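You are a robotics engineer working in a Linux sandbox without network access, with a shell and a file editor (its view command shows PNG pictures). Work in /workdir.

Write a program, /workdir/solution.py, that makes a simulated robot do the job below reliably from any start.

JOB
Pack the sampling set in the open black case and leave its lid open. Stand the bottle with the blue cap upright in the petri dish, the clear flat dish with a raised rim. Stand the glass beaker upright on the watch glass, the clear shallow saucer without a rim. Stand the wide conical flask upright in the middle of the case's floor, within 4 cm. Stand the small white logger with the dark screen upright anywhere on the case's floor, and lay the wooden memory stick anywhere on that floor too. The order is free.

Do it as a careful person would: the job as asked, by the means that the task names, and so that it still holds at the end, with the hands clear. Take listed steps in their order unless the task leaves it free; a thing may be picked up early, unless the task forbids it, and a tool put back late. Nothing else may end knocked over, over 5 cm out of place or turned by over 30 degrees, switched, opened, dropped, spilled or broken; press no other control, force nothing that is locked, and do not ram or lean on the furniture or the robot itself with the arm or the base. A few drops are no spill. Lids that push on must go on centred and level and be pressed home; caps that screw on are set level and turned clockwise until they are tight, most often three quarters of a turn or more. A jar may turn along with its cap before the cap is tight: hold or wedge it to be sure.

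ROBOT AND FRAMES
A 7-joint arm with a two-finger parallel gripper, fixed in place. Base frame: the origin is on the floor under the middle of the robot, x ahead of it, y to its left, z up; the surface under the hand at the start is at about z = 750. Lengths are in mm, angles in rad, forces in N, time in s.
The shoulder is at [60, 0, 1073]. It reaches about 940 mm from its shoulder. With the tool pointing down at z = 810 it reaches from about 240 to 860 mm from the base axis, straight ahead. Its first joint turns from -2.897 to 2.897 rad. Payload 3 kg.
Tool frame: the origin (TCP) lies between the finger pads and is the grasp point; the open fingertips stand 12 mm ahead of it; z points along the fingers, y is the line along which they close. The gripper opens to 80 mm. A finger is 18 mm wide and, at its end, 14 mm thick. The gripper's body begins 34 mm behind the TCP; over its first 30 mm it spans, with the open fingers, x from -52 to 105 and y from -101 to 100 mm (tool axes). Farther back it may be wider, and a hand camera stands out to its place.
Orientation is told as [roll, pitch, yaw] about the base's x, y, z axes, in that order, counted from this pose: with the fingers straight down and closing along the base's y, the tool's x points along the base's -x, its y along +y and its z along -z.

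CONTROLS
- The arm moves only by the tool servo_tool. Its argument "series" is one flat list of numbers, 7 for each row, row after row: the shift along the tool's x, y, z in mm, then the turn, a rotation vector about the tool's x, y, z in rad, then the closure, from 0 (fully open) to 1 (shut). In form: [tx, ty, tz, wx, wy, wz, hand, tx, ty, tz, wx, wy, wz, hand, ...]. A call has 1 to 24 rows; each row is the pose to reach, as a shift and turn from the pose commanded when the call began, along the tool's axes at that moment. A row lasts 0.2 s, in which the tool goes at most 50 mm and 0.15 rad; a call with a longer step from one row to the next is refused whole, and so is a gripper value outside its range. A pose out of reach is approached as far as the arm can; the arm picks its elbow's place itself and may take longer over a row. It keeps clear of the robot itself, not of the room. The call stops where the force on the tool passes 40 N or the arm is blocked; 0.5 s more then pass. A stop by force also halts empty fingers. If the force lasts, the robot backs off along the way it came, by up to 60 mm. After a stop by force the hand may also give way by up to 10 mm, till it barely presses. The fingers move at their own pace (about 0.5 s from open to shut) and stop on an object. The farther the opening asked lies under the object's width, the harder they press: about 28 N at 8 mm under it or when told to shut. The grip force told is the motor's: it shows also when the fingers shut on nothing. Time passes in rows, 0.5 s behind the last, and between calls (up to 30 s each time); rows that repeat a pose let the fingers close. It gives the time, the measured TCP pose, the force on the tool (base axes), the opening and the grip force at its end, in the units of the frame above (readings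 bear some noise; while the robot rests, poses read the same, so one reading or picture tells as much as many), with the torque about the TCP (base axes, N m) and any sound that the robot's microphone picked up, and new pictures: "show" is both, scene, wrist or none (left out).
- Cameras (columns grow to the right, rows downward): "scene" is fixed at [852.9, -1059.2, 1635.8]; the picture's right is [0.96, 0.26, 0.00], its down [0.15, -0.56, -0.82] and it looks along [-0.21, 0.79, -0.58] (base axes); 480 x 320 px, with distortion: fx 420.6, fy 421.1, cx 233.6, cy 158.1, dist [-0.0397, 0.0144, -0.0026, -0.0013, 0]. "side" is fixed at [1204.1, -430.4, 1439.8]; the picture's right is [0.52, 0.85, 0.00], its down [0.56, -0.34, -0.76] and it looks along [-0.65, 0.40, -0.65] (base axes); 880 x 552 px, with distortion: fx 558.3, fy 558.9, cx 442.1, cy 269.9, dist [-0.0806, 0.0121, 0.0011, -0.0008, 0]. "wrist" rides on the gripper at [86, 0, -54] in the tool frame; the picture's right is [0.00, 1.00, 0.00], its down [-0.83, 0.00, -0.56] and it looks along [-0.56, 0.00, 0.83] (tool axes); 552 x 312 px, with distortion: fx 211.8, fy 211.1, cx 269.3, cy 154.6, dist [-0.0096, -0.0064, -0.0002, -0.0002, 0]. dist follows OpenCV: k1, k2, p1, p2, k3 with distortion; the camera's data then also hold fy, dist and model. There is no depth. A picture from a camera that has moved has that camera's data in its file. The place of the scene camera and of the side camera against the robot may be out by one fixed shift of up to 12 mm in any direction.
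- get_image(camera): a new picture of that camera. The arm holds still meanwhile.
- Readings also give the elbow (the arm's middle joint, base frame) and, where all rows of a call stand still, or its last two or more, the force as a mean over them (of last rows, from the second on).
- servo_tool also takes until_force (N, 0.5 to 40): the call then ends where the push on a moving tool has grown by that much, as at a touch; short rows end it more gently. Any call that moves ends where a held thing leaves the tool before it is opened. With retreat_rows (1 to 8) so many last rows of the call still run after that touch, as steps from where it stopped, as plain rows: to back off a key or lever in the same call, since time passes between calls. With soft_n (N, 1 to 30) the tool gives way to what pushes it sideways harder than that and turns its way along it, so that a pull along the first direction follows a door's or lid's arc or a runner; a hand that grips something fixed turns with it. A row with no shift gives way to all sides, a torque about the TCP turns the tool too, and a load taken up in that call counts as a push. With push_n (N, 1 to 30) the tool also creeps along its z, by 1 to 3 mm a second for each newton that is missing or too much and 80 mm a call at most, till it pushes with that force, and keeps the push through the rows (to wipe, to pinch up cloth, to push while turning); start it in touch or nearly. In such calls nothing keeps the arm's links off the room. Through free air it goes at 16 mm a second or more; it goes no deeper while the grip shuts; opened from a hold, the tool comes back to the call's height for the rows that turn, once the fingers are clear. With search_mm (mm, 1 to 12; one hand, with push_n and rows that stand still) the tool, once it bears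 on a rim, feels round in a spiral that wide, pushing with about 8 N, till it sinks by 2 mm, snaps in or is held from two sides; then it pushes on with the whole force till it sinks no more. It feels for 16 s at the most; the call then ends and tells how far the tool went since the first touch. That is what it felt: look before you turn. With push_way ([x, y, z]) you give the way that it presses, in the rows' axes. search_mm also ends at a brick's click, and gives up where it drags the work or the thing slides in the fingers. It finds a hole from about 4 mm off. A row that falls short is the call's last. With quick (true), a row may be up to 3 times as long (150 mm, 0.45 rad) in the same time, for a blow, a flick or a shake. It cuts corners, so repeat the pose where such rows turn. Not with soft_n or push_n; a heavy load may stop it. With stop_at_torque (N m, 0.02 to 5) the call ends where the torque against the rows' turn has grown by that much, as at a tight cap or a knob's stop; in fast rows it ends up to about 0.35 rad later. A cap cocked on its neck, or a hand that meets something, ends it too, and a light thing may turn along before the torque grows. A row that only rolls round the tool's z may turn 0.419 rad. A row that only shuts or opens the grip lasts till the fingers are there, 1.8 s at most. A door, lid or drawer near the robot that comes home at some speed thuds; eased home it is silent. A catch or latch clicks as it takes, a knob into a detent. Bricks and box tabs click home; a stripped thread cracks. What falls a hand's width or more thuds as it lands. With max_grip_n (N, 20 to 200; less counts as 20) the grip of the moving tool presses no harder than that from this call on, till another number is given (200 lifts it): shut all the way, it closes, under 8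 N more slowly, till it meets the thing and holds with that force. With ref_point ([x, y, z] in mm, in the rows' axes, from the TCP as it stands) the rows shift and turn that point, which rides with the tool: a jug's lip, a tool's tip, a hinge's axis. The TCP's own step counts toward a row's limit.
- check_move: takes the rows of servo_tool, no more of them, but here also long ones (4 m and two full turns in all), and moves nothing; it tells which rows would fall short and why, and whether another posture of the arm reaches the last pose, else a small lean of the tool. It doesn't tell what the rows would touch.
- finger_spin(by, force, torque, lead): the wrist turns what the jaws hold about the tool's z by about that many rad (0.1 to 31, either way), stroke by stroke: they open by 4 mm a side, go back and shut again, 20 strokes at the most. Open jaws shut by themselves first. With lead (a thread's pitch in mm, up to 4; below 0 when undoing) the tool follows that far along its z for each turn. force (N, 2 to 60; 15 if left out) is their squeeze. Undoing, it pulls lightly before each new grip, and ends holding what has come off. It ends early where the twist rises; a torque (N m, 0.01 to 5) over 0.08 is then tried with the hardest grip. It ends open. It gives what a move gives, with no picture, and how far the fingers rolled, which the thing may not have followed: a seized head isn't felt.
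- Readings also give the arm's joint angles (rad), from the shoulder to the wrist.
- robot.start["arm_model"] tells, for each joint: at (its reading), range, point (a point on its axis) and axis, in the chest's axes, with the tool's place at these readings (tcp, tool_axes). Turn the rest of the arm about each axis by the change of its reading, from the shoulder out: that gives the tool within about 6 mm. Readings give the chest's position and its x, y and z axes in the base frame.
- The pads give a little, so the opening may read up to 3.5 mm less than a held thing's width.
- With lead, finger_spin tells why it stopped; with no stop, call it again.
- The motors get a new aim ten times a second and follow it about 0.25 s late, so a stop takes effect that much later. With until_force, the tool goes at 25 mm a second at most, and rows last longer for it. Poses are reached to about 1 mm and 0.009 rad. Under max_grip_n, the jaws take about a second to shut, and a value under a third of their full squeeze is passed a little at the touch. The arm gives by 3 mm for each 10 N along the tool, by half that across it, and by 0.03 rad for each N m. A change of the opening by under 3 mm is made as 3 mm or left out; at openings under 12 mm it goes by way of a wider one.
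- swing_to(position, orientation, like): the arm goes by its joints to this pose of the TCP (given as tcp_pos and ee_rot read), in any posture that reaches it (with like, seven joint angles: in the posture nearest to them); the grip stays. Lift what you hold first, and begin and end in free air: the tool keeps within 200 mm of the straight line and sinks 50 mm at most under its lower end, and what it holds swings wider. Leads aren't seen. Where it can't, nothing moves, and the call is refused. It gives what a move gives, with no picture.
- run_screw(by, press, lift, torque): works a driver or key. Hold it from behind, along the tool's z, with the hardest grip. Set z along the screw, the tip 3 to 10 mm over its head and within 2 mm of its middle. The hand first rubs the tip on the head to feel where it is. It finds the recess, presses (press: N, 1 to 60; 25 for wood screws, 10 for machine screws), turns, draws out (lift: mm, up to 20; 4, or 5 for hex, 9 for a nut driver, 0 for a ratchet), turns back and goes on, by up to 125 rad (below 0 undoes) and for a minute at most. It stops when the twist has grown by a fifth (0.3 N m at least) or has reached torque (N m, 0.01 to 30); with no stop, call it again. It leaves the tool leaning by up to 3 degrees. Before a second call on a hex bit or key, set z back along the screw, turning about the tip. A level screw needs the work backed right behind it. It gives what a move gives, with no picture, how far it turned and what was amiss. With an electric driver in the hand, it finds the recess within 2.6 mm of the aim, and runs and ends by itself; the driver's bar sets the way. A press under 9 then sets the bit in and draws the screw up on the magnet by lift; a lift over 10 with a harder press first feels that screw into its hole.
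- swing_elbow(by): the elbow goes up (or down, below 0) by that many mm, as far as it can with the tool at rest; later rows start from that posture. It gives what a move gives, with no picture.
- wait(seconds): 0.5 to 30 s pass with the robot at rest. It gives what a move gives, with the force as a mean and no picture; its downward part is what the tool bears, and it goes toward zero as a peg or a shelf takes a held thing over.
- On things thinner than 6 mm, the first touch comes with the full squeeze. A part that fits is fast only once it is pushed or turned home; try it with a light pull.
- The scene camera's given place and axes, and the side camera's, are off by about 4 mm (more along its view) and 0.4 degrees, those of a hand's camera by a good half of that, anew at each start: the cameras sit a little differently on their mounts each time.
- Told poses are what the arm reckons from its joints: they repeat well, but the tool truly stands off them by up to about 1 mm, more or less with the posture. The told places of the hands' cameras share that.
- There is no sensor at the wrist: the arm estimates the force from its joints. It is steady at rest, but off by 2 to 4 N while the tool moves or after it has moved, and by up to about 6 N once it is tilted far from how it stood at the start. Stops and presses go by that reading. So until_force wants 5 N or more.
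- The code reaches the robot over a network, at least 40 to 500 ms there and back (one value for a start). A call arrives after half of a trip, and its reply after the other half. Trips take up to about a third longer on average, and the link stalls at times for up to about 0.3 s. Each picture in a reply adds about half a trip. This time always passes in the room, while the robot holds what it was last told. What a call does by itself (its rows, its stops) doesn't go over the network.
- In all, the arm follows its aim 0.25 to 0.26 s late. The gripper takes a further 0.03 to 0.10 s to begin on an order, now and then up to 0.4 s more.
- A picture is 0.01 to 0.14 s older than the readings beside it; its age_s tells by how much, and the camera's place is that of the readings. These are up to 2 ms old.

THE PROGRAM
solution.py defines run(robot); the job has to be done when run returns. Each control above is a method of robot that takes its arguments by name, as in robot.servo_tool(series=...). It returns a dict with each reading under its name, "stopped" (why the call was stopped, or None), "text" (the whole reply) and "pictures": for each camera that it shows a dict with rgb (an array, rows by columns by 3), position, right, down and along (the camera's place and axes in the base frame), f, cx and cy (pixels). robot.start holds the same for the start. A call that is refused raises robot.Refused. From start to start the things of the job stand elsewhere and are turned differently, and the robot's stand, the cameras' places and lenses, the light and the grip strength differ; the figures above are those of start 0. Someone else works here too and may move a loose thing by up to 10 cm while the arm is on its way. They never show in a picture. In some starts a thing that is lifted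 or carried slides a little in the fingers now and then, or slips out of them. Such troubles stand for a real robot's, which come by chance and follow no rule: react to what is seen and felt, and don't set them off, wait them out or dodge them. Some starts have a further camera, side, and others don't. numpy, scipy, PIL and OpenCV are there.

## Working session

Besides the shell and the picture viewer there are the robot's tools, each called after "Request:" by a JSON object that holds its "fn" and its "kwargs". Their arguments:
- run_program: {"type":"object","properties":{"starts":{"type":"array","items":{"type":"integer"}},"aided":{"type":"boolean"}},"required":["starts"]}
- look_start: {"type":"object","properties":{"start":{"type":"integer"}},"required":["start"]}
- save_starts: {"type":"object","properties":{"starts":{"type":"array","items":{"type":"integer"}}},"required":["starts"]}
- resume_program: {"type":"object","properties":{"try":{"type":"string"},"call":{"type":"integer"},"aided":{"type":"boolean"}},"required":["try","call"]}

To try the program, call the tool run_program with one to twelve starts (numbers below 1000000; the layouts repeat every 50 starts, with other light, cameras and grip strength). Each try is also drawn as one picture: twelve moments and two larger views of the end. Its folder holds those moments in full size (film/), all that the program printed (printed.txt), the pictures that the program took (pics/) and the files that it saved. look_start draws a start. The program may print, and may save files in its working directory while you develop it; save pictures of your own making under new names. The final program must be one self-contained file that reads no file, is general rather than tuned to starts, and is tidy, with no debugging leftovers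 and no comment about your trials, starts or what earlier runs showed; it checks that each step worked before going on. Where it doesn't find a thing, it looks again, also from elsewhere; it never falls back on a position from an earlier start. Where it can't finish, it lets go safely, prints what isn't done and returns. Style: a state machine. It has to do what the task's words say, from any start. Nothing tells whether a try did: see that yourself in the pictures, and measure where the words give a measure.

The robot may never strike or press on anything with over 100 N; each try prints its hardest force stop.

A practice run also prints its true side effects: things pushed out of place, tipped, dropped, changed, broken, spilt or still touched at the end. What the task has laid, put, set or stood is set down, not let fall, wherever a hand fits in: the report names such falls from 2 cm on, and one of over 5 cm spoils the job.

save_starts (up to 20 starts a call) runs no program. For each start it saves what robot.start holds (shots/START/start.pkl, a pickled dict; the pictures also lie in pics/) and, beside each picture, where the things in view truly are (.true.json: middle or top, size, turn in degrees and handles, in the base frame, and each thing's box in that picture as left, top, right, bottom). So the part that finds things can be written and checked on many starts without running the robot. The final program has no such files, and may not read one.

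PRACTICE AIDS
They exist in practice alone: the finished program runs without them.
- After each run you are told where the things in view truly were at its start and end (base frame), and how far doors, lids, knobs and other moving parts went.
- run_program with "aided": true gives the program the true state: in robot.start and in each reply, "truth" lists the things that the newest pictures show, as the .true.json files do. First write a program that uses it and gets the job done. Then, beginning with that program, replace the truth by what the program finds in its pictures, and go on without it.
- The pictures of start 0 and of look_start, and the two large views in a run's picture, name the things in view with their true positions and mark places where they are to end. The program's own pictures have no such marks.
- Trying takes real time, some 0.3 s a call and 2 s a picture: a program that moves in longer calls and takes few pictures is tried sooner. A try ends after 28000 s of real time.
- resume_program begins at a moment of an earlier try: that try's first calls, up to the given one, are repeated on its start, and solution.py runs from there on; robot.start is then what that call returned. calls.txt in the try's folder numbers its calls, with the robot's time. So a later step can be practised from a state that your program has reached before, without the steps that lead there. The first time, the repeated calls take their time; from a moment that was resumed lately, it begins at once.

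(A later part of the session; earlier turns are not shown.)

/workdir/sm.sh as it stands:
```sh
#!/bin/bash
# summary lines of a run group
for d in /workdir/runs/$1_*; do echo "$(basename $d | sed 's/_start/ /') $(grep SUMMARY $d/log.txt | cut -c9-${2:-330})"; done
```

```bash
cd /workdir; ./sm.sh 024 260; cat src/j_job.py
```

```text
024 200 woo log bea1 bot1 fla29 436s calls154 moved watch glass 2 t0 @grasp box; shift box; moved watch glass 5 t0 @shift box; release box; relocate box
024 202 woo log bea3 bot2 fla22 399s calls156 push_box box
024 217 woo log bea2 bot1 fla22 439s calls163 push_box box
024 218 woo log bea12!BAD(z756,t8) bot4 fla9 629s calls276 moved watch glass 1 t0 @grasp box; shift box; moved watch glass 9 t0 @shift box; release box; relocate box; moved watch glass 1 t11 @set_down beaker; relocate beaker; search beaker; start_over beaker; 
024 226 woo log bea1 bot125!BAD(z737,t91) fla279!BAD(z750,t0) 1052s calls397 stop@survey :stopped in row 4: the arm was blocked (forearm on something ; stop@survey :stopped in row 2: the arm was blocked (forearm on something ; moved watch glass 1 t0 @grasp box
024 236 woo log bea1 bot1 fla24 436s calls173 push_box box; slide@aim stick [-0. -0. -0.] true[-0.7 -0.5 -6. ]
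024 239 woo log bea1 bot2 fla1 406s calls139 
024 243 woo log bea2 bot2 fla449!BAD(z750,t0) 445s calls157 push_box box; push_box box; moved wooden memory stick 14 t0 @approach stick; moved wooden memory stick 25 t0 @approach stick; relocate stick; noplan flask; start_over flask
024 245 woo log bea2 bot1 fla0 414s calls149 stop@carry beaker:the arm was blocked; the commanded pose is now the measured ; retry beaker
024 248 woo log bea1 bot1 fla2 379s calls142 noplan wooden; moved conical flask 57 t0 @approach flask; relocate flask
024 262 woo log bea2 bot1 fla28 420s calls162 push_box box; moved tool case 4 tNone @push_box box; moved petri dish 6 t0 @push_box box; moved watch glass 4 t0 @push_box box; moved tool case body 4 t0 @push_box box; moved tool case lid 6 tNone @push_box box
024 270 woo log bea2 bot2 fla32 444s calls158 shift box; release box; relocate box


# ---------------------------------------------------------------- the job

MOST_SETBACKS = 6
FIRM_SQUEEZE, LIGHT_SQUEEZE = 11.0, 1.5


class Packer:
    """The job as a state machine: each state is a method that returns the next one, or None at the end."""

    def __init__(self, robot):
        self.arm, self.world = Arm(robot), World()
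        self.scout = Scout(self.arm, self.world)
        self.setbacks, self.unreviewed, self.second_round = Counter(), set(), False
        self.kind = self.move = self.path = self.berth = self.box_home = None

    def run(self):
        state = self.survey
        while state:
            try:
                state = state()
            except Exception as error:
                print(f"The step '{state.__name__}' failed: {error!r}")
                state = self.finish if state == self.give_up else self.give_up

    def survey(self):
        """Find the furniture and the things to pack."""
        if not self.scout.find_furniture():
            return self.finish
        self.scout.find_vessels()
        self.scout.find_small_things()
        self.world.unseen = []
        return self.inspect_case

    def inspect_case(self):
        """Find the dishes, and see whether the black box leaves room for the vessels."""
        self.arm.jaws(FULL_OPENING)
        self.scout.find_in_case()
        if not box_in_the_way(self.world) or self.setbacks[BOX] >= 2:
            return self.choose
        if not self.setbacks[BOX]:
            self.box_home = self.world.spots[BOX].copy()
        self.kind = BOX
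        self.setbacks[BOX] += 1
        if not Footprint(self.world.box).on_side:
            return self.push_box
        self.move = plan_box_shift(self.world, self.box_home, self.arm.joints, self.arm.opening)
        return self.approach if self.move else self.choose

    def push_box(self):
        """Push the flat box a little off the middle with shut fingers."""
        arm, plan = self.arm, plan_box_push(self.world, self.box_home, self.arm.joints)
        if not plan:
            return self.choose
        swings, (over, _, before, pushed) = plan
        arm.jaws(0)
        if arm.swing(swings):
            if arm.slide((before, 6), until_force=8):
                arm.slide((pushed, 3), until_force=7)
            arm.slide((before, 10), (over, 12))
        return self.inspect_case

    def choose(self):
        """Take up the first thing that is still to be packed and can be."""
        world, hand = self.world, (self.arm.joints, self.arm.opening)
        world.returning.clear()
        for kind in world.unpacked():
            self.kind = kind
            if self.setbacks[kind] > MOST_SETBACKS:
                continue
            if kind not in world.spots:
                return self.search
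            if not world.has_berth(kind):
                continue
            if kind is BEAKER and not self.scout.spout_known:
                return self.examine
            self.move = plan_picking(world, kind, *hand) or plan_freeing(world, kind, *hand)
            if self.move:
                return self.approach
        return self.review

    def search(self):
        """Look all over for a thing that hasn't been found."""
        self.setbacks[self.kind] += 1 if self.scout.find_anywhere(self.kind) else MOST_SETBACKS + 1
        if self.world.in_place(self.kind):
            self.world.packed.add(self.kind)
        return self.choose

    def examine(self):
        """Find the beaker's spout, since the open fingers only fit beside it."""
        return self.choose if self.scout.find_spout() else self.relocate

    def approach(self):
        """Bring the open hand before the thing, seeing on the way that it is still there."""
        arm, kind = self.arm, self.kind
        arm.jaws(max(arm.asked, self.move.grip.opening))
        demands = (0.2, 5) if self.setbacks[kind] else (0.3, 4)
        if not arm.swing(self.move.swings) or (kind is not BOX and not self.scout.confirm(kind, arm.view(), *demands)):
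            return self.relocate
        arm.jaws(self.move.grip.opening)
        stance = stance_at(self.world.spots[kind], self.move.held)
        if arm.slide((backed_off(stance, 32), 5), until_force=8) and (kind is BOX or self.scout.shows(kind, arm.view(), 0.15, 6)):
            return self.grasp
        arm.slide((backed_off(stance, APPROACH), 12))
        return self.relocate

    def relocate(self):
        """Look for a thing that may not be where it was thought to be."""
        world, kind = self.world, self.kind
        if kind is BOX:
            return self.inspect_case
        self.setbacks[kind] += 1
        if not self.scout.find_again(kind, world.spots[kind]):
            del world.spots[kind]
        elif world.in_place(kind):
            world.packed.add(kind)
        return self.choose

    def grasp(self):
        """Seat the thing in the hand and lift it with an eased grip, which won't flick it away should it slip."""
        arm, stance = self.arm, stance_at(self.world.spots[self.kind], self.move.held)
        arm.slide((stance, 5), until_force=7)
        if np.linalg.norm(arm.tool[:3, 3] - stance[:3]) < 3:
            arm.jaws(self.move.grip.width - FIRM_SQUEEZE)
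            arm.jaws(max(arm.opening - LIGHT_SQUEEZE, 0))
            if self.holding() and arm.slide((shifted(stance, LIFT * UP), 8)) and self.holding():
                return self.try_hold
        return self.release

    def try_hold(self):
        """See how the lifted thing sits in the hand; if it has slid far, stand it down to take it anew."""
        if self.kind is not BOX and self.note_slide(self.arm.view()) > 8 and self.setbacks[self.kind] < MOST_SETBACKS - 2:
            self.touch_down(self.world.spots[self.kind][2] + self.move.held[2])
            return self.release
        return self.hoist if self.move.shift is None else self.shift

    def shift(self):
        """Take the thing a short way and stand it down again, or back where it was if that is blocked."""
        (*track, low), lifted = self.move.shift, self.arm.stance
        self.arm.slide(*[(stance, 5) for stance in track], until_force=10)
        if not self.touch_down(low[2]) and self.holding():
            self.arm.slide((lifted, 5))
            self.touch_down(lifted[2] - LIFT)
        return self.release if self.holding() else self.recover

    def release(self):
        """Let go of a thing that isn't packed yet."""
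        if self.holding():
            self.world.spots[self.kind][:2] = self.held_frame()[:2, 3]
        self.let_go()
        return self.relocate

    def hoist(self):
        """Raise the thing gently from among its neighbours."""
        self.arm.slide((plan_hoist(self.world, self.kind, self.move, self.arm.joints), 8))
        return self.carry if self.holding() else self.recover

    def carry(self):
        """Swing the thing over its berth."""
        plan = plan_placing(self.world, self.kind, self.move.held, self.move.grip, self.arm.joints)
        if not plan:
            return self.turn_back
        swings, self.path, self.berth = plan
        arrived = self.arm.swing(swings)
        if not self.holding():
            return self.recover
        return self.aim if arrived else self.retry

    def aim(self):
        """See that the thing hasn't slid in the hand and that its dish is still below."""
        view, dish = self.arm.view(), DISH_FOR.get(self.kind)
        slid = self.note_slide(view)
        gone = dish and self.scout.finds_elsewhere(dish, [view], placed(self.kind.solids, self.held_frame()))
        return self.retry if slid or gone else self.set_down

    def set_down(self):
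        """Lower the thing till it touches, and let go if that is on its berth."""
        arm, low = self.arm, self.path[SET_STEP]
        arm.slide(*[(stance, 5) for stance in self.path[1:4]], until_force=7)
        down = self.touch_down(low[2])
        if not self.holding():
            return self.recover
        if not down and not self.world.returning:
            self.note_slide(arm.view())
            if self.held_frame()[2, 3] > self.berth[2] + 8:
                arm.slide((self.path[0], 8))
                return self.retry
        self.world.spots[self.kind] = np.append(self.held_frame()[:2, 3], self.berth[2:])
        self.world.fallen.discard(self.kind)
        self.scout.evidence[self.kind] = []
        self.let_go()
        self.unreviewed = {*PACKING_ORDER, *SEAT}
        return self.check

    def retry(self):
        """Go for the berth again with what is known now, unless that has failed too often."""
        self.setbacks[self.kind] += 1
        return self.turn_back if self.setbacks[self.kind] > MOST_SETBACKS + 3 * len(self.world.returning) else self.carry

    def turn_back(self):
        """Take a thing that can't be packed back to where it stood, or else stand it straight down."""
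        if not self.world.returning:
            self.world.returning.add(self.kind)
            self.setbacks[self.kind] += 2
            return self.carry
        self.stand_down()
        return self.release

    def check(self):
        """See that the thing stands where it should."""
        if self.scout.confirm(self.kind, self.arm.view(), 0.25, 6) and self.world.in_place(self.kind):
            self.world.packed.add(self.kind)
            return self.choose
        return self.relocate

    def recover(self):
        """Look for a thing that has slipped out of the hand."""
        self.world.fallen.add(self.kind)
        below = Chart(self.held_frame()[:2, 3], 0, 1)
        self.world.spots[self.kind] = np.append(below.points(self.world.ground(below)), 0)
        self.arm.jaws(FULL_OPENING)
        return self.relocate

    def review(self):
        """Look the case over from above, and see to any packed thing that doesn't show in its place."""
        world, scout = self.world, self.scout
        doubtful, dishes = self.unreviewed & world.packed, self.unreviewed & set(SEAT) & set(world.spots)
        self.arm.jaws(FULL_OPENING)
        views = []
        for views in scout.tour(world.case, CASE_STOPS, 2) if doubtful else ():
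            doubtful = {kind for kind in doubtful if not any(scout.confirm(kind, view, 0.3, 4) for view in views[::-1])}
            if not doubtful:
                break
        for dish in dishes if views else ():
            scout.finds_elsewhere(dish, views)
        self.unreviewed = doubtful | {kind for kind in world.packed if not world.in_place(kind)}
        if not self.unreviewed:
            return self.finish if not world.unpacked() or self.second_round else self.start_over
        self.kind = self.unreviewed.pop()
        world.packed.remove(self.kind)
        return self.relocate

    def start_over(self):
        """Give whatever is still unpacked a few more goes, with a fresh look at its dish."""
        self.second_round = True
        for kind in self.world.unpacked():
            self.setbacks[kind] = min(self.setbacks[kind], MOST_SETBACKS - 3)
        dishes = [dish for kind, dish in DISH_FOR.items() if kind in self.world.unpacked()]
        if dishes:
            self.scout.find_dishes_again(dishes)
        return self.choose

    def give_up(self):
        """Stand down whatever is held."""
        if self.move and self.holding():
            self.stand_down()
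            self.let_go()
        return self.finish

    def finish(self):
        left = [kind.name for kind in self.world.unpacked()]
        print("Not done: " + ", ".join(left) if left else "All five things are packed.")

    def holding(self):
        arm = self.arm
        return arm.asked < arm.opening and arm.reading["finger_force"] > 5 and abs(arm.opening - self.move.grip.width) < 6

    def held_frame(self):
        return self.arm.aim @ inverse(stance_pose(self.move.held))

    def note_slide(self, view):
        """How far the picture shows the held thing to have slid, which is allowed for from here on."""
        frame = self.held_frame()
        slide = slide_in_hand(self.kind, frame, self.arm.aim, view)
        self.move = self.move._replace(held=shifted(self.move.held, -slide @ frame[:3, :3]))
        return np.linalg.norm(slide)

    def touch_down(self, level):
        """Lower what is held till it meets its support; true if the hand is then as low as that level."""
        arm, height = self.arm, self.arm.aim[2, 3] - level
        arm.slide((moved(arm.aim, min(5 - height, 0) * UP), 3), (moved(arm.aim, -(height + 14) * UP), 1), until_force=5)
        return arm.tool[2, 3] < level + 8

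    def stand_down(self):
        self.arm.slide((moved(self.arm.aim, (BENCH_Z - 40 - self.held_frame()[2, 3]) * UP), 4), until_force=7)

    def let_go(self):
        self.arm.jaws(self.move.grip.opening)
        self.arm.slide((backed_off(self.arm.stance, APPROACH), 12))


def run(robot):
    Packer(robot).run()
```

```bash
cd /workdir && cat x/dev.py; cat src/g_zroom.py
```

```text
import pickle,time,traceback
NAMES={'water bottle':BOTTLE,'lab beaker':BEAKER,'conical flask':FLASK,'room logger':LOGGER,'wooden memory stick':STICK,'petri dish':PETRI,'watch glass':WATCH_GLASS,'white memory stick':WHITE_STICK}
TN={v:k for k,v in NAMES.items()}
class Rec:
    def __init__(self,robot):
        self.r=robot;self.start=robot.start;self.Refused=robot.Refused;self.log=[('start',{},robot.start,'')];self.T={};self.tag='';self.f=open('log.txt','w');self.cur=None;self.notes=[];self.up(robot.start)
    def up(self,r):
        for t in r.get('truth',[]):
            n=t['name']+(' body' if t['name']=='tool case' and 'top' not in t else '');o=self.T.get(n);c=lambda t:np.array(t.get('centre',t.get('top')))
            if o and 'lot tag' not in n and 'cap' not in n and 'vial' not in n and 'key' not in n and (np.abs(c(o)-c(t)).max()>3 or abs(o.get('tilt',0)-t.get('tilt',0))>3) and not(n==self.cur and self.tag.split()[0] in('grasp','carry','set_down','check','try_hold','hoist','aim','shift')):
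                self.say('  MOVED',n,c(o),c(t),t.get('tilt'));(self.tag[-3:]=='box' and 'box' in n) or self.notes.append(f'moved {n} {np.linalg.norm(c(o)-c(t)):.0f} t{t.get("tilt")} @{self.tag}')
            self.T[n]=t
    def say(self,*a): print(*a,file=self.f,flush=True)
    def __getattr__(self,n):
        def call(**k):
            try: r=getattr(self.r,n)(**k)
            except self.Refused as e: self.say('REFUSED',n,e,self.log[-1][2].get('joint angles'),np.round(k.get('like',0),3).tolist());self.notes.append('refused');raise
            self.log.append((n,k,r,self.tag))
            if 'time' in r:
                st=r['stopped'] or ''
                if st and 'as much as was asked' not in st: self.notes.append(f'stop@{self.tag}:{st[:60]}')
                self.say('   ',len(self.log)-1,n[:5],round(r['time']),r['tcp_pos'],r['force'],r['opening'],r['finger_force'],st[:100],[l[:90] for l in r['text'].split('\n') if l.split(':')[0] not in ('time','tcp_pos','ee_rot','force','wrist_torque','opening','finger_force','joint angles','elbow','chest position','chest axes','mean force',"joints allow a turn about the tool's z of") and not l.startswith('stopped') and l] or '')
            else:
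                t=[t for t in r.get('truth',[]) if t['name']==self.cur]
                self.say('   ',len(self.log)-1,'pic',*([t[0]['centre'],t[0]['foot_top_z'],t[0]['yaw'],t[0]['tilt']] if t else []))
            self.up(r)
            return r
        return call
def err(R,kind,frame):
    t=R.T.get(TN.get(kind))
    if not t: return '?'
    e=frame[:2,3]-t['centre'][:2];y=np.degrees(yaw_of(frame))-t['yaw']
    return f'e{e} z{frame[2,3]-t["foot_top_z"][0]:.0f}'+(f' y{(y+180)%360-180:.0f}' if kind in(LOGGER,STICK,WHITE_STICK) else '')
def spy(R):
    kind_of={k.looks:k for k in NAMES.values()}
    search,confirm,box,pick,fw,fc=Looks.search,Scout.confirm,find_box,plan_picking,find_workstation,find_case
    def s(self,views,*a,**k):
        t0=time.time();f,g=search(self,views,*a,**k);kd=kind_of.get(self);R.say('  search',kd and kd.name,len(views),f'{g:.2f}',err(R,kd,f),f'{time.time()-t0:.1f}s');return f,g
    def c(self,kind,view,*a):
        known=spot_frame(self.world.spots[kind]);f,g=kind.looks.refit(known,[view],self.world.blinds());ok=confirm(self,kind,view,*a)
        R.say('  confirm',kind.name,ok,f'{g:.2f} shift {np.linalg.norm((f-known)[:3,3]):.1f}','single',err(R,kind,f),'now',err(R,kind,spot_frame(self.world.spots[kind])),f'spout {(np.degrees(self.world.spots[kind][3])-R.T.get(TN[kind],{}).get("yaw",0))%360-180:.0f}' if kind is BEAKER else '');return ok
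    fs=Scout.find_spout
    def sp(self):
        r=fs(self);e=(np.degrees(self.world.spots[BEAKER][3])-R.T[TN[BEAKER]]['yaw'])%360-180;R.say('  spout',r,round(e))
        if r and abs(e)>20: R.notes.append(f'spout{e:.0f}')
        return r
    Scout.find_spout=sp
    sh,sl,fe=Scout.shows,slide_in_hand,Scout.finds_elsewhere
    def shows(self,kind,view,least,leeway):
        ok=sh(self,kind,view,least,leeway)
        if least<0.2:
            known=spot_frame(self.world.spots[kind]);f,g=kind.looks.refit(known,[view],self.world.blinds());R.say('  shows',kind.name,ok,f'{g:.2f} shift {np.linalg.norm((f-known)[:3,3]):.1f}')
        return ok
    def slide(kind,frame,tool,view):
        r=sl(kind,frame,tool,view);t=R.T[TN[kind]];true=np.array([*t['centre'][:2],t['foot_top_z'][0]])-frame[:3,3];R.say('  slide',r,'true',true,t['tilt'])
        if r.any() or np.linalg.norm(true)>5: R.notes.append(f'slide@{R.tag} {r} true{true}')
        return r
    def elsewhere(self,dish,*a):
        r=fe(self,dish,*a)
        if r: R.notes.append(f'elsewhere {dish.name} @{R.tag} {err(R,dish,spot_frame(self.world.spots[dish]))}')
        return r
    Scout.shows,Scout.finds_elsewhere=shows,elsewhere;globals().update(slide_in_hand=slide)
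    def b(*a):
        r=box(*a);R.say('  box',f'{r[1]:.2f}',r[0] and r[0][0].frame[:3,3],[(t['centre'],t['yaw'],t['tilt']) for n,t in R.T.items() if 'box' in n]);return r
    def p(w,k,*a):
        t0=time.time();r=pick(w,k,*a);R.say('  plan',k.name,r and f'w{r[0].width} tilt{np.degrees(r[1][4]):.0f} n{len(r[2])}',f'{time.time()-t0:.0f}s')
        if not r and 'noplan '+k.name[:6] not in R.notes: R.notes.append('noplan '+k.name[:6])
        return r
    def w(*a): r=fw(*a);R.say('  ws',r[0][:2,3],f'{np.degrees(yaw_of(r[0])):.1f} {r[1]:.2f}');return r
    def cs(*a): r=fc(*a);R.say('  case',r[0][:2,3],f'{np.degrees(yaw_of(r[0])):.1f} {r[1]:.2f}',R.T.get('tool case'));return r
    Looks.search,Scout.confirm=s,c;globals().update(find_box=b,plan_picking=p,find_workstation=w,find_case=cs)
def verdict(R):
    T=R.T;out=[]
    try:
        t=T['tool case'];c=t.get('centre',t.get('top'));C=flat_pose(c[0],c[1],750,np.radians(t['yaw']))
        for k in PACKING_ORDER:
            t=T[TN[k]];p=apply(inverse(C),[t['centre']])[0];z=t['foot_top_z'][0]
            d=np.linalg.norm(np.array(t['centre'][:2])-T[TN[DISH_FOR[k]]]['centre'][:2]) if k in DISH_FOR else np.hypot(*p[:2])
            ok=(t['tilt']<5 or k is STICK) and (d<9 if k in DISH_FOR else abs(z-754)<2 and (d<40 if k is FLASK else abs(p[0])<130 and abs(p[1])<110))
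            out.append(f'{k.name[:3]}'+(f'{d:.0f}' if k not in(STICK,LOGGER) else '')+('' if ok else f'!BAD(z{z:.0f},t{t["tilt"]})'))
    except KeyError as e: out.append(f'no truth {e}')
    return ' '.join(out)
def run(robot):
    np.set_printoptions(suppress=True,precision=1,linewidth=250)
    R=Rec(robot);spy(R);t0=time.time();states=[];worlds=[]
    try:
        P=Packer(R);state=P.survey
        while state:
            R.cur=TN.get(P.kind);R.tag=state.__name__+' '+(P.kind.name.split()[-1] if P.kind else '');R.say(R.tag)
            w=P.world;worlds.append(dict(tag=R.tag,n=len(R.log),ws=w.workstation,case=w.case,spots={k.name:v for k,v in w.spots.items()},packed=[k.name for k in w.packed],box=[(b.half,b.frame) for b in w.box],joints=P.arm.joints,opening=P.arm.opening,held=P.move and P.move.held,path=P.path))
            if state.__name__ not in('survey','inspect_case','choose','examine','approach','grasp','try_hold','hoist','aim','carry','set_down','check','review','finish'): R.notes.append(R.tag)
            state=state()
    except Exception: R.say(traceback.format_exc());R.notes.append('CRASH '+traceback.format_exc().split('\n')[-2])
    finally:
        pickle.dump(R.log,open('log.pkl','wb'));pickle.dump(worlds,open('worlds.pkl','wb'))
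        R.say('SUMMARY',verdict(R),f'{time.time()-t0:.0f}s calls{len(R.log)}','; '.join(R.notes))


# ---------------------------------------------------------------- making room

MOST_SHIFT, MOST_TURN = 47.0, np.radians(26)
SPARE_AREAS = [Block((-35, -810, -1), (295, -270, 1)), Block((35, 35, COMPUTER_TOP - 1), (300, 170, COMPUTER_TOP + 1))]


def plan_shift(world, kind, tracks, costs, joints, opening, pitch=0.0):
    """The move that takes a thing a short way along one of the tracks of spots, and levels its pitch; or None."""
    options, beside = [], above(world.solids(without=[kind, *SEAT]), world.spots[kind][2])
    for grip in kind.grips:
        picks, cost = pick_ways(world, kind, grip)
        i, j = grid(best_of(cost, 10), np.arange(len(tracks))).astype(int).T
        stances = stance_at(tracks[j], grip.stances[i, None])
        stances[..., 4] -= pitch * np.cos(grip.stances[i, 3:4])
        paths = np.concatenate([picks[i], straight(picks[i, -1], *np.swapaxes(stances, 0, 1), count=3),
                                straight(stances[:, -1], backed_off(stances[:, -1], APPROACH), count=2)], 1)
        gap = Space(beside, grip.width, kind, grip.stances[0]).hand_gap(paths[:, GRIP_STEP:-2])
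        space = Space(world.solids(without=[kind]), grip.opening)
        blocked = (gap.min(1) < np.minimum(3, gap[:, 0] - 3)) | (space.hand_gap(paths).min(1) < 1)
        cost = np.where(blocked, np.inf, cost[i] + costs[j])
        keep = best_of(cost, 30)
        index, postures, cost = space.entries(paths[keep], cost[keep], GRIP_STEP)
        if len(cost):
            options.append((cost.min(), grip, grip.stances[i[keep[index]]], stances[keep[index]], postures, cost))
    for _, grip, helds, stances, postures, cost in sorted(options, key=lambda o: o[0])[:4]:
        route = Space(world.solids(), max(opening, grip.opening)).route(joints, postures, cost)
        if route:
            return Move(grip, helds[route[1]], route[0], stances[route[1]])
    return None


def plan_freeing(world, kind, joints, opening):
    """The move that stands a hemmed-in thing a little aside, from where it can be packed; or None."""
    spots = shifted(world.spots[kind], np.vstack([ring(way, 0, 16) for way in (50, 80, 110, 140)]))
    inside = np.any([area.placed(world.workstation).distance(spots[:, :3]) <= 0 for area in SPARE_AREAS], 0)
    others = above(world.solids(without=[kind]), spots[0, 2])
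    gap = clearance(apply(spot_frame(spots), kind.cover[:, :3]), kind.cover[:, 3], others, 90.0)
    for spot in spots[best_of(np.where(inside & (gap > 25), 60 / gap.clip(1), np.inf), 10)]:
        tracks = np.array([[shifted(spot, LIFT * UP), spot]])
        move, after = plan_shift(world, kind, tracks, np.zeros(1), joints, opening), copy(world)
        after.spots = {**world.spots, kind: spot}
        if move and plan_picking(after, kind, joints, opening):
            return move
    return None


class Footprint:
    """The black box seen from above: its spot, its pitch, and its blocks as they stand level about that spot."""

    def __init__(self, blocks):
        middle = blocks[0].frame @ pose(at=(0, 0, -12))
        if middle[2, 1] > 0.5:
            middle = middle @ pose(turn(2, np.pi))
        self.on_side, self.pitch = abs(middle[2, 2]) < 0.5, -np.arcsin(middle[2, 0])
        self.half = np.array([76, 27 if self.on_side else 43.5])
        self.spot = shifted(spot_of(middle), -(43.5 if self.on_side else 26) * UP)
        lid = pose(turn(0, -QUARTER * self.on_side)) @ pose(at=(0, 0, 12))
        self.blocks = [BOX_LID.placed(lid), BOX_BODY.placed(lid @ BODY_IN_LID)]

    def gaps(self, points, spots):
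        """For the box at each of the spots, the level distances from it to the points."""
        local = apply(inverse(spot_frame(spots)), points) * (1, 1, 0)
        return np.min([block.distance(local) for block in self.blocks], 0)

    def wall_gap(self, case, spots):
        """For the box at each of the spots, how far it stays from the case's walls."""
        corners = apply(inverse(case) @ spot_frame(spots), grid(*[(-h, h) for h in self.half], [0]))
        return ((139, 119) - np.abs(corners[..., :2])).min((1, 2))


def flask_berths(world):
    """The flask's berths that keep clear of the dishes."""
    points = world.berths(FLASK)[0]
    return points[np.all([np.linalg.norm(points - world.spots[dish][:3], axis=1) > FLASK.radius + dish.radius + 3
                          for dish in SEAT], 0)]


def crowded_berth(world):
    """The berth on which the box leaves the least room, and by how much that is too little."""
    box, berths = Footprint(world.box), flask_berths(world)
    berths = [berths[np.argmax(box.gaps(berths, box.spot))], *(world.spots[dish][:3] for dish in SEAT)]
    lack = (FLASK.radius + 3.5, 33, 33) - box.gaps(berths, box.spot)
    return berths[np.argmax(lack)], lack.max()


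def box_in_the_way(world):
    return all(kind in world.spots for kind in (BOX, *SEAT)) and crowded_berth(world)[1] > 0


def nearest(spots, to):
    """Of the spots, the one most like each of the others, above all in its turn."""
    return spots[np.linalg.norm((to[:, None] - spots) * (1, 1, 1, 300), axis=-1).argmin(1)]


def plan_box_shift(world, home, joints, opening):
    """The move that takes a box on its side off a dish, which it may nudge, yet keeps it near its home; or None."""
    box, (x, y, _) = Footprint(world.box), world.in_case([home[:3]])[0]
    yaws = box.spot[3] + wrapped(yaw_of(world.case) + np.radians(np.arange(0, 360, 2.5)) - box.spot[3])
    steps = np.arange(-75, 76, 1.5)
    spots = grid(x + steps, y + steps, [FLOOR_Z], yaws[np.abs(wrapped(yaws - home[3])) < MOST_TURN])
    spots[:, :3] = apply(world.case, spots[:, :3])
    spots, middles = spots[box.wall_gap(world.case, spots) > 1.5], [block.frame[:3, 3] for block in box.blocks]
    way = np.linalg.norm(apply(spot_frame(spots), middles) - apply(spot_frame(home), middles), axis=-1).max(1)
    dishes, radii = np.array([world.spots[dish][:3] for dish in SEAT]), np.array([dish.radius for dish in SEAT])
    x, y, z = world.in_case(dishes).T
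    cornered = np.column_stack([np.sign(x) * np.minimum(np.abs(x) + 8, 138 - radii), np.minimum(y + 8, 75), z])
    spare = np.minimum((box.gaps(apply(world.case, cornered), spots) - radii).min(1) + 4,
                       box.gaps(flask_berths(world), spots).max(1) - FLASK.radius - 1)
    cost = way / 10 + 4 * np.abs(wrapped(spots[:, 3] - home[3])) - 2.4 * np.sqrt(spare.clip(0, 11))
    keep = best_of(np.where((way < MOST_SHIFT) & (spare > 0), cost, np.inf), 4)
    clear = (box.gaps(dishes, spots) - radii).min(1)
    roomy = spots[(clear > 4) & (box.wall_gap(world.case, spots) > 7)]
    if not len(keep) or not len(roomy):
        return None
    run_ups = nearest(spots[clear > 1], spots[keep])
    landings = nearest(roomy, run_ups)
    tracks = np.stack([shifted(landings, LIFT * UP), *shifted(np.array([landings, run_ups, spots[keep]]), 4 * UP), spots[keep]], 1)
    return plan_shift(world, BOX, tracks, cost[keep], joints, opening, box.pitch)


def plan_box_push(world, home, joints):
    """The swings and the stances by which shut fingers push a flat box off a berth; or None."""
    box, (berth, lack) = Footprint(world.box), crowded_berth(world)
    frame = spot_frame(box.spot)
    local = apply(inverse(frame), [berth])[0, :2]
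    face = np.argmax(np.abs(local) - box.half)
    out, touch = np.sign(local[face]) * frame[:3, face], local.clip(25 - box.half, box.half - 25)
    touch[face] = np.sign(local[face]) * box.half[face]
    depths = np.arange(min(lack + 12.5, 26, 38 - np.linalg.norm(box.spot[:3] - home[:3])))
    depth = depths[box.wall_gap(world.case, shifted(box.spot, -depths[:, None] * out)) > -9].max(initial=0)
    x, y, top = apply(frame, [(*touch, 52 - touch[0] * np.sin(box.pitch))])[0]
    stances = grid([x], [y], top - np.array([8, 18]), box.spot[3] + ALL_YAWS, tilts(0, 8, 16, 24, 32))
    ladder = shifted(stances[:, None], np.arange(6, 30, 2)[:, None] * out)
    stances = ladder[np.arange(len(ladder)), np.argmax(Space(world.box, 0).hand_gap(ladder) > 0, 1)]
    before = shifted(stances, 8 * out)
    paths = np.stack([backed_off(before, APPROACH), backed_off(before, APPROACH / 2), before, shifted(stances, -depth * out)], 1)
    space = Space(world.solids(without=[BOX]), 0)
    gap = np.minimum(space.hand_gap(paths).min(1), Space(world.box, 0).hand_gap(paths[:, :3]).min(1))
    cost = crowding(gap, 3) + 2 * np.abs(stances[:, 4]) + space.posture_cost(before)
    paths, cost = paths[best_of(cost, 20)], cost[best_of(cost, 20)]
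    index, postures, cost = space.entries(paths, cost, 2)
    route = Space(world.solids(), 0).route(joints, postures, cost)
    return route and (route[0], paths[index[route[1]]])
```

```bash
cd /workdir && grep SUMMARY runs/024_start218/log.txt runs/024_start226/log.txt | cut -c1-1500; grep -v '^    ' runs/024_start218/log.txt | cut -c1-170 | head -90
```

```text
runs/024_start218/log.txt:SUMMARY woo log bea12!BAD(z756,t8) bot4 fla9 629s calls276 moved watch glass 1 t0 @grasp box; shift box; moved watch glass 9 t0 @shift box; release box; relocate box; moved watch glass 1 t11 @set_down beaker; relocate beaker; search beaker; start_over beaker; search beaker
runs/024_start226/log.txt:SUMMARY woo log bea1 bot125!BAD(z737,t91) fla279!BAD(z750,t0) 1052s calls397 stop@survey :stopped in row 4: the arm was blocked (forearm on something ; stop@survey :stopped in row 2: the arm was blocked (forearm on something ; moved watch glass 1 t0 @grasp box; shift box; moved watch glass 9 t0 @shift box; release box; relocate box; relocate beaker; stop@carry bottle:the held thing left the tool; the commanded pose is now the ; moved room logger 13 t0 @carry bottle; moved petri dish 5 t0 @carry bottle; moved small black box 4 t87 @carry bottle; recover bottle; relocate bottle; search bottle; moved water bottle 7 t91 @set_down flask; moved small black box 4 t83 @set_down flask; retry flask; retry flask; retry flask; retry flask; retry flask; retry flask; retry flask; turn_back flask; relocate flask; start_over flask; search bottle; stop@hoist flask:stopped in row 8: the held thing left the tool; the commande; recover flask; moved conical flask 19 t0 @recover flask; relocate flask; retry flask; retry flask; retry flask; turn_back flask; relocate flask
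survey 
  ws [354.3 587.2] 0.1 0.55
  case [649.8 209.8] 1.9 0.47 {'name': 'tool case', 'top': [648.0, 205.0, 754.0], 'size': [270.0, 230.0], 'yaw': 1.0}
  search bottle 2 0.69 e[-1.2 -1.6] z0 0.4s
  search beaker 2 0.84 e[-0.6  0.1] z0 0.5s
  search flask 2 0.74 e[-1.8 -1. ] z0 0.8s
  search logger 2 0.74 e[ 2.  -0.4] z-0 y0 0.8s
  search wooden memory stick 2 0.84 e[0.7 0.1] z0 y-1 0.9s
  search white memory stick 2 0.76 e[-0.1  0.3] z-0 y-0 0.9s
inspect_case 
  box 0.81 [768.8 202.1 799.7] [([751.0, 204.0, 801.0], -94.0, 85), ([767.0, 203.0, 802.0], -94.0, 90)]
  search watch glass 4 0.63 e[3.3 0.1] z10 0.6s
  search petri dish 4 0.55 e[ 1.6 -2.4] z0 1.2s
  search watch glass 4 0.63 e[3.3 0.1] z10 0.6s
approach box
grasp box
  MOVED small black box [751. 204. 801.] [755. 204. 800.] 90
  MOVED watch glass [740. 275. 760.] [739. 275. 759.] 0
  MOVED small black box [755. 204. 800.] [755. 204. 825.] 90
  MOVED black box lid [767. 204. 801.] [767. 204. 826.] 90
try_hold box
shift box
  MOVED small black box [755. 204. 825.] [691. 164. 801.] 90
  MOVED black box lid [767. 204. 826.] [703. 165. 802.] 90
  MOVED watch glass [739. 275. 759.] [744. 283. 759.] 0
  MOVED small black box [691. 164. 801.] [759. 167. 801.] 90
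  MOVED black box lid [703. 165. 802.] [771. 168. 802.] 90
  MOVED small black box [759. 167. 801.] [760. 167. 797.] 90
  MOVED black box lid [771. 168. 802.] [772. 168. 797.] 90
release box
  MOVED small black box [760. 167. 797.] [755. 167. 796.] 84
relocate box
inspect_case box
  box 0.83 [772.9 166.6 796. ] [([755.0, 167.0, 796.0], -88.0, 84), ([771.0, 168.0, 798.0], -88.0, 89)]
  search watch glass 4 0.75 e[ 2.4 -0.6] z0 0.5s
  search petri dish 4 0.54 e[ 2.1 -2. ] z0 1.2s
choose box
  plan wooden memory stick w21 tilt0 n2 2s
approach stick
  confirm wooden memory stick True 0.73 shift 0.4 single e[ 0.5 -0.3] z0 y-0 now e[ 0.6 -0.1] z0 y-1 
  shows wooden memory stick True 0.72 shift 0.2
grasp stick
try_hold stick
  slide [-0.  0.  0.] true [-0.6  0.1  0. ] 0
hoist stick
carry stick
aim stick
  slide [ 0. -0. -0.] true [-0.6 -0.3 -0. ] 0
set_down stick
check stick
  confirm wooden memory stick True 0.70 shift 0.9 single e[ 0.7 -1.2] z0 y-0 now e[ 0.7 -1.2] z0 y-0 
choose stick
  plan logger w68 tilt-42 n4 2s
approach logger
  confirm logger True 0.81 shift 1.3 single e[ 0.7 -0.8] z-0 y-1 now e[ 1.  -0.6] z-0 y1 
  shows logger True 0.43 shift 0.3
grasp logger
try_hold logger
  slide [-0. -0.  0.] true [-0.   0.6  0. ] 0
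hoist logger
carry logger
aim logger
  slide [-0. -0.  0.] true [-0.   1.2  0. ] 0
set_down logger
check logger
  confirm logger True 0.78 shift 0.8 single e[0.7 0.4] z0 y-0 now e[0.7 0.4] z0 y-0 
choose logger
examine beaker
  confirm beaker True 0.61 shift 2.0 single e[0.6 1.6] z0 now e[-0.1  0.6] z0 spout 118
  spout True -2
choose beaker
  plan beaker w69 tilt-15 n2 4s
approach beaker
  confirm beaker True 0.49 shift 1.7 single e[1. 2.] z0 now e[0.2 1.3] z0 spout -2
  shows beaker True 0.38 shift 0.6
grasp beaker
try_hold beaker
  slide [0. 0. 0.] true [-0.2 -1.3 -0. ] 0
hoist beaker
carry beaker
aim beaker
  slide [-0. -0.  0.] true [-1.3  0.2  0. ] 0
set_down beaker
  MOVED watch glass [744. 282. 760.] [743. 282. 760.] 11
check beaker
  confirm beaker False 0.17 shift 1.2 single e[10.7  0.1] z7 now e[11.7  0.8] z7 spout -2
relocate beaker
  search beaker 2 0.42 e[128.7 -80.5] z-6 0.2s
  search beaker 3 0.37 e[-3.4 -3.3] z7 0.3s
  search beaker 3 0.42 e[ 83.8 -80.5] z-6 0.3s
```

View /workdir/runs/024_start218/film.png

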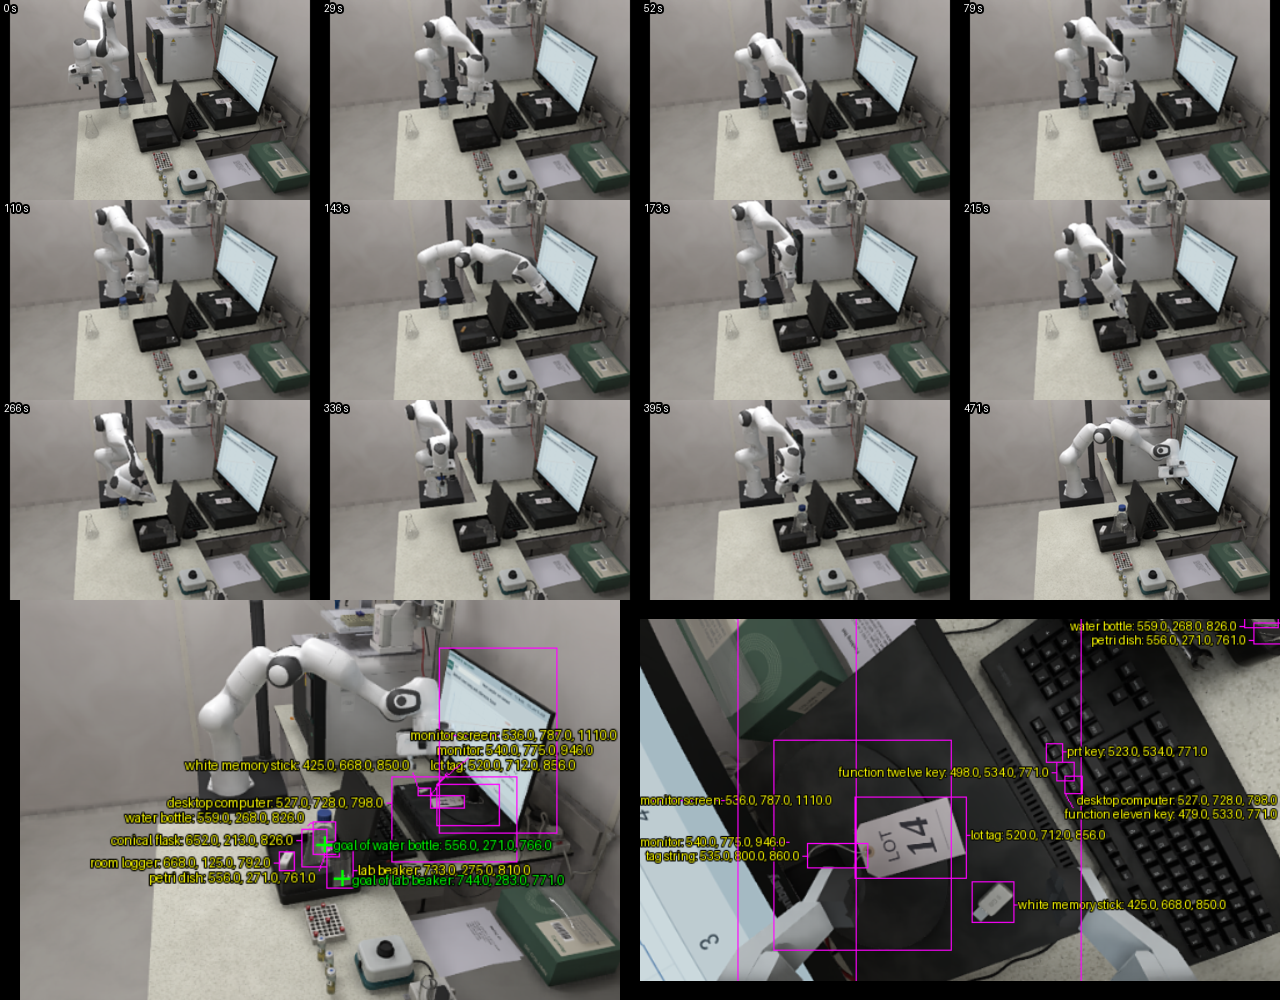

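```bash
cd /workdir && cat src/g_world.py
```

```text
# ---------------------------------------------------------------- what is known of the room, and how to pack it

APPROACH, LIFT = 65.0, 25.0


class World:
    """The frames of the furniture, the spots (x, y, z, yaw) of the things, and what else is in the way."""

    def __init__(self):
        self.workstation = self.case = None
        self.spots, self.packed, self.returning, self.fallen = {}, set(), set(), set()
        self.box, self.unseen = [], [Block((-2000, -2000, BENCH_Z), (2000, 2000, SAFE_LEVEL))]

    def furniture(self):
        return ([BENCH] + placed(WORKSTATION, self.workstation)
                + placed(CASE_WALLS + [CASE_FLOOR, LID, LID_CATCH], self.case))

    def solids(self, without=()):
        found = self.furniture()
        for kind, spot in self.spots.items():
            if kind not in without:
                found += self.box if kind is BOX else placed(kind.solids, spot_frame(spot))
        return found + self.unseen

    def blinds(self):
        """The solids that may hide things from a camera."""
        return placed([COMPUTER, MONITOR], self.workstation) + placed(CASE_WALLS + [LID], self.case) + self.box

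    def ground(self, chart, dishes=True):
        """The level on which a thing would stand in each cell."""
        cells, level = chart.points(BENCH_Z + 10), np.full(chart.shape, BENCH_Z)
        tops = [(KEYBOARD.placed(self.workstation), 24), (COMPUTER.placed(self.workstation), COMPUTER_TOP),
                (CASE_BODY.placed(self.case), FLOOR_Z)]
        tops += [(dish.solids[0].placed(spot_frame(self.spots[dish])), FLOOR_Z + SEAT[dish])
                 for dish in SEAT if dishes and dish in self.spots]
        for solid, top in tops:
            level[solid.distance(cells) < 3] = BENCH_Z + top
        return level

    def in_case(self, points):
        return apply(inverse(self.case), points)

    def unpacked(self):
        return [kind for kind in PACKING_ORDER if kind not in self.packed]

    def has_berth(self, kind):
        return kind not in DISH_FOR or DISH_FOR[kind] in self.spots

    def in_place(self, kind):
        """Whether the thing is known to stand where the job wants it, and not just to have fallen there."""
        if kind not in self.spots or kind in self.fallen or not self.has_berth(kind):
            return False
        spot = self.spots[kind]
        if kind in DISH_FOR:
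            return np.linalg.norm(spot[:2] - self.spots[DISH_FOR[kind]][:2]) < 10
        x, y, z = self.in_case(spot[None, :3])[0]
        return abs(z - FLOOR_Z) < 2 and (np.hypot(x, y) < 38 if kind is FLASK else abs(x) < 130 and abs(y) < 110)

    def berths(self, kind):
        """Places on which the thing may be stood, and the cost of each."""
        if kind in self.returning:
            return self.spots[kind][None, :3], np.zeros(1)
        if kind in DISH_FOR:
            local = np.vstack([ring(off, SEAT[DISH_FOR[kind]], 2 * off + 1) for off in (0, 3, 6)])
            return self.spots[DISH_FOR[kind]][:3] + local, (local[:, :2] ** 2).sum(1) / 6
        if kind is FLASK:
            local = np.vstack([ring(off, FLOOR_Z, off // 2 + 1) for off in (0, 8, 16, 23, 29, 34)])
            return apply(self.case, local), (local[:, :2] ** 2).sum(1) / 800
        local = grid(np.arange(-112, 113, 16), np.arange(-96, 97, 16), [FLOOR_Z])
        return apply(self.case, local), np.zeros(len(local))

    def kept_free(self, kind):
        """The room that the things still to come will need."""
        solids = []
        for other in (BOTTLE, BEAKER, FLASK):
            if other is not kind and other not in self.packed and self.has_berth(other):
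                points, cost = self.berths(other)
                if other is FLASK:
                    around = above(self.solids(without=[FLASK, kind]), FLOOR_LEVEL)
                    cost = cost + crowding(clearance(points[:, None] + FLASK.cover[:, :3], FLASK.cover[:, 3], around), -50)
                solids.append(Cone(0, other.height, 44, 40, pose(at=points[np.argmin(cost)])))
        return solids


def pick_ways(world, kind, grip):
    """Paths from the air into the grip and up again with the thing, and their costs."""
    stances = stance_at(world.spots[kind], grip.stances)
    paths = np.concatenate([backed_off(stances[:, None], np.linspace(APPROACH, 0, 5)[:, None]),
                            straight(stances, shifted(stances, LIFT * UP), count=2)], 1)
    space = Space(world.solids(without=[kind]), grip.opening)
    beside = Space(above(space.solids, world.spots[kind][2]), grip.opening)
    cost = grip.cost + crowding(beside.hand_gap(paths).min(1), 1) + np.where(space.hand_gap(stances) < 0, np.inf, 0)
    if kind is BEAKER:
        cost += np.where(np.abs(np.sin(grip.stances[:, 3])) > 0.75, np.inf, 0)
    return paths, cost


def place_ways(world, kind, held, opening):
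    """Paths that lower a thing held by that stance onto a berth and back off, their costs and the thing's spots."""
    points, cost = world.berths(kind)
    pairs = grid(np.arange(len(points)), ALL_YAWS - held[3] + yaw_of(world.case))
    index = pairs[:, 0].astype(int)
    spots, cost = np.column_stack([points[index], pairs[:, 1]]), cost[index]
    without = [kind, DISH_FOR.get(kind)]
    beside, space = above(world.solids(without), FLOOR_LEVEL), Space(world.solids(without), opening)
    others, leeway = (beside, 5) if kind in DISH_FOR else (beside + world.kept_free(kind), 0)
    cost = cost + crowding(clearance(apply(spot_frame(spots), kind.cover[:, :3]), kind.cover[:, 3], others) + leeway, 1)
    stances = stance_at(spots, held)
    keep = best_of(cost, 900)
    cost[keep] += crowding(Space(beside, opening).hand_gap(stances[keep]), 2)
    keep = keep[best_of(cost[keep], 300)]
    keep = keep[best_of(cost[keep] + space.posture_cost(stances[keep]), 40)]
    spots, stances, cost = spots[keep], stances[keep], cost[keep]
    aside = np.zeros((len(spots), 3))
    if kind in DISH_FOR:
        aside = np.vstack([aside - 14 * world.case[:3, 1], aside])
        spots, stances, cost = np.vstack([spots, spots]), np.vstack([stances, stances]), np.append(cost, cost + 2)
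    down = straight(shifted(stances, 90 * UP + aside * 4 / 3), shifted(stances, 54 * UP + aside * 2 / 3),
                    shifted(stances, 18 * UP), stances, count=2)
    paths = np.concatenate([down, straight(stances, backed_off(stances, APPROACH), count=4)], 1)
    gap = Space(beside, opening, kind, held).hand_gap(down)
    cost += np.where((gap.min(1) < np.minimum(2, gap[:, -1] - 1)) | (space.hand_gap(paths).min(1) < 0), np.inf, 0)
    keep = best_of(cost, 40)
    return paths[keep], cost[keep], spots[keep]


GRIP_STEP, SET_STEP = 4, 5

# A grip, its stance in the thing's frame, the swings that lead to it, and the stances of a short shift if it is one.
Move = namedtuple("Move", "grip held swings shift")


def plan_hoist(world, kind, move, joints):
    """The stance up to which a held thing can rise straight, as far as the level at which it travels."""
    stance, space = stance_of(tool_pose(joints)), Space(world.solids(without=[kind]), move.grip.width, kind, move.held)
    rises = np.linspace(0, max(SAFE_LEVEL - stance[2] + move.held[2], 0), 11)
    paths = shifted(stance, np.minimum.outer(rises, rises)[..., None] * UP)
    gaps, costs = space.hand_gap(paths).min(1), space.follow(joints, paths)[1]
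    free = (gaps >= min(gaps[0] - 1, 12)) & (costs <= costs[0] + 0.4) & np.isfinite(costs)
    return paths[np.flatnonzero(free).max(initial=0), -1]


def plan_placing(world, kind, held, grip, joints):
    """The swings that carry a held thing over its berth, the path from there and the thing's spot; or None."""
    paths, costs, spots = place_ways(world, kind, held, grip.opening)
    space = Space(world.solids(without=[kind]), grip.width, kind, held)
    index, postures, costs = space.entries(paths, costs, SET_STEP)
    route = space.route(joints, postures, costs)
    return route and (route[0], paths[index[route[1]]], spots[index[route[1]]])


def plan_picking(world, kind, joints, opening):
    """The move that fetches the thing by the best grip by which it can then be packed; or None."""
    space, options, ranked = Space(world.solids(without=[kind]), opening), [], []
    for grip in kind.grips:
        paths, cost = pick_ways(world, kind, grip)
        keep = best_of(cost, 24)
        total = cost[keep] + space.posture_cost(paths[keep, GRIP_STEP])
        if np.isfinite(total).any():
            keep = keep[best_of(total, 14)]
            options.append((total.min(), grip, grip.stances[keep], paths[keep], cost[keep]))
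    for least, grip, stances, paths, cost in sorted(options, key=lambda o: o[0]):
        if len(ranked) >= 4 and least + 1.2 > min(r[0] for r in ranked):
            break
        ways, placing, _ = place_ways(world, kind, stances[0], grip.opening)
        placing = space.entries(ways[:8], placing[:8], SET_STEP)[2]
        index, postures, cost = space.entries(paths, cost, GRIP_STEP)
        if len(placing) and len(cost):
            ranked.append((cost.min() + placing.min(), grip, stances[index], paths[index], postures, cost))
    for _, grip, stances, paths, postures, cost in sorted(ranked, key=lambda r: r[0])[:6]:
        route = Space(world.solids(), max(opening, grip.opening)).route(joints, postures, cost)
        if route:
            swings, k = route
            if plan_placing(world, kind, stances[k], grip, space.follow(postures[k], paths[k, None])[0][0]):
                return Move(grip, stances[k], swings, None)
    return None


def plan_look(world, joints, mount, target, eye):
    """The swings that aim the hand's camera at the target from near the eye; or None."""
    space = Space(world.solids(), FULL_OPENING)
    offsets = np.random.default_rng(0).normal(0, 40, (25, 3)) * np.append(0, np.linspace(0.3, 1.6, 24))[:, None]
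    eyes, costs = eye + offsets, np.linalg.norm(offsets, axis=1) / 67
    for solid in world.blinds():
        costs = costs + np.where(solid.hides(target, eyes), np.inf, 0)
    keep = best_of(costs, 25)
    along = target - eyes[keep]
    bearing, dip = np.arctan2(along[:, 1], along[:, 0]), np.arctan2(np.hypot(along[:, 0], along[:, 1]), along[:, 2])
    rolls = ALL_YAWS[::2]
    cameras = pose((turn(2, bearing) @ turn(1, dip))[:, None] @ turn(2, rolls), eyes[keep, None]).reshape(-1, 4, 4)
    tools = cameras @ inverse(mount)
    costs = np.repeat(costs[keep], len(rolls)) + crowding(space.tool_gap(tools), 22) + 0.5 * (1 + tools[:, 2, 2])
    keep = best_of(costs, 300)
    postures, reached = natural_joints(tools[keep])
    costs = np.where(reached & (space.gap(postures) > 15), costs[keep] + space.arm_cost(postures), np.inf)
    keep = best_of(costs + 0.3 * np.abs((postures - joints) / LONGEST_SWING).max(1), 30)
    route = space.route(joints, postures[keep], costs[keep])
    return route and route[0]
```

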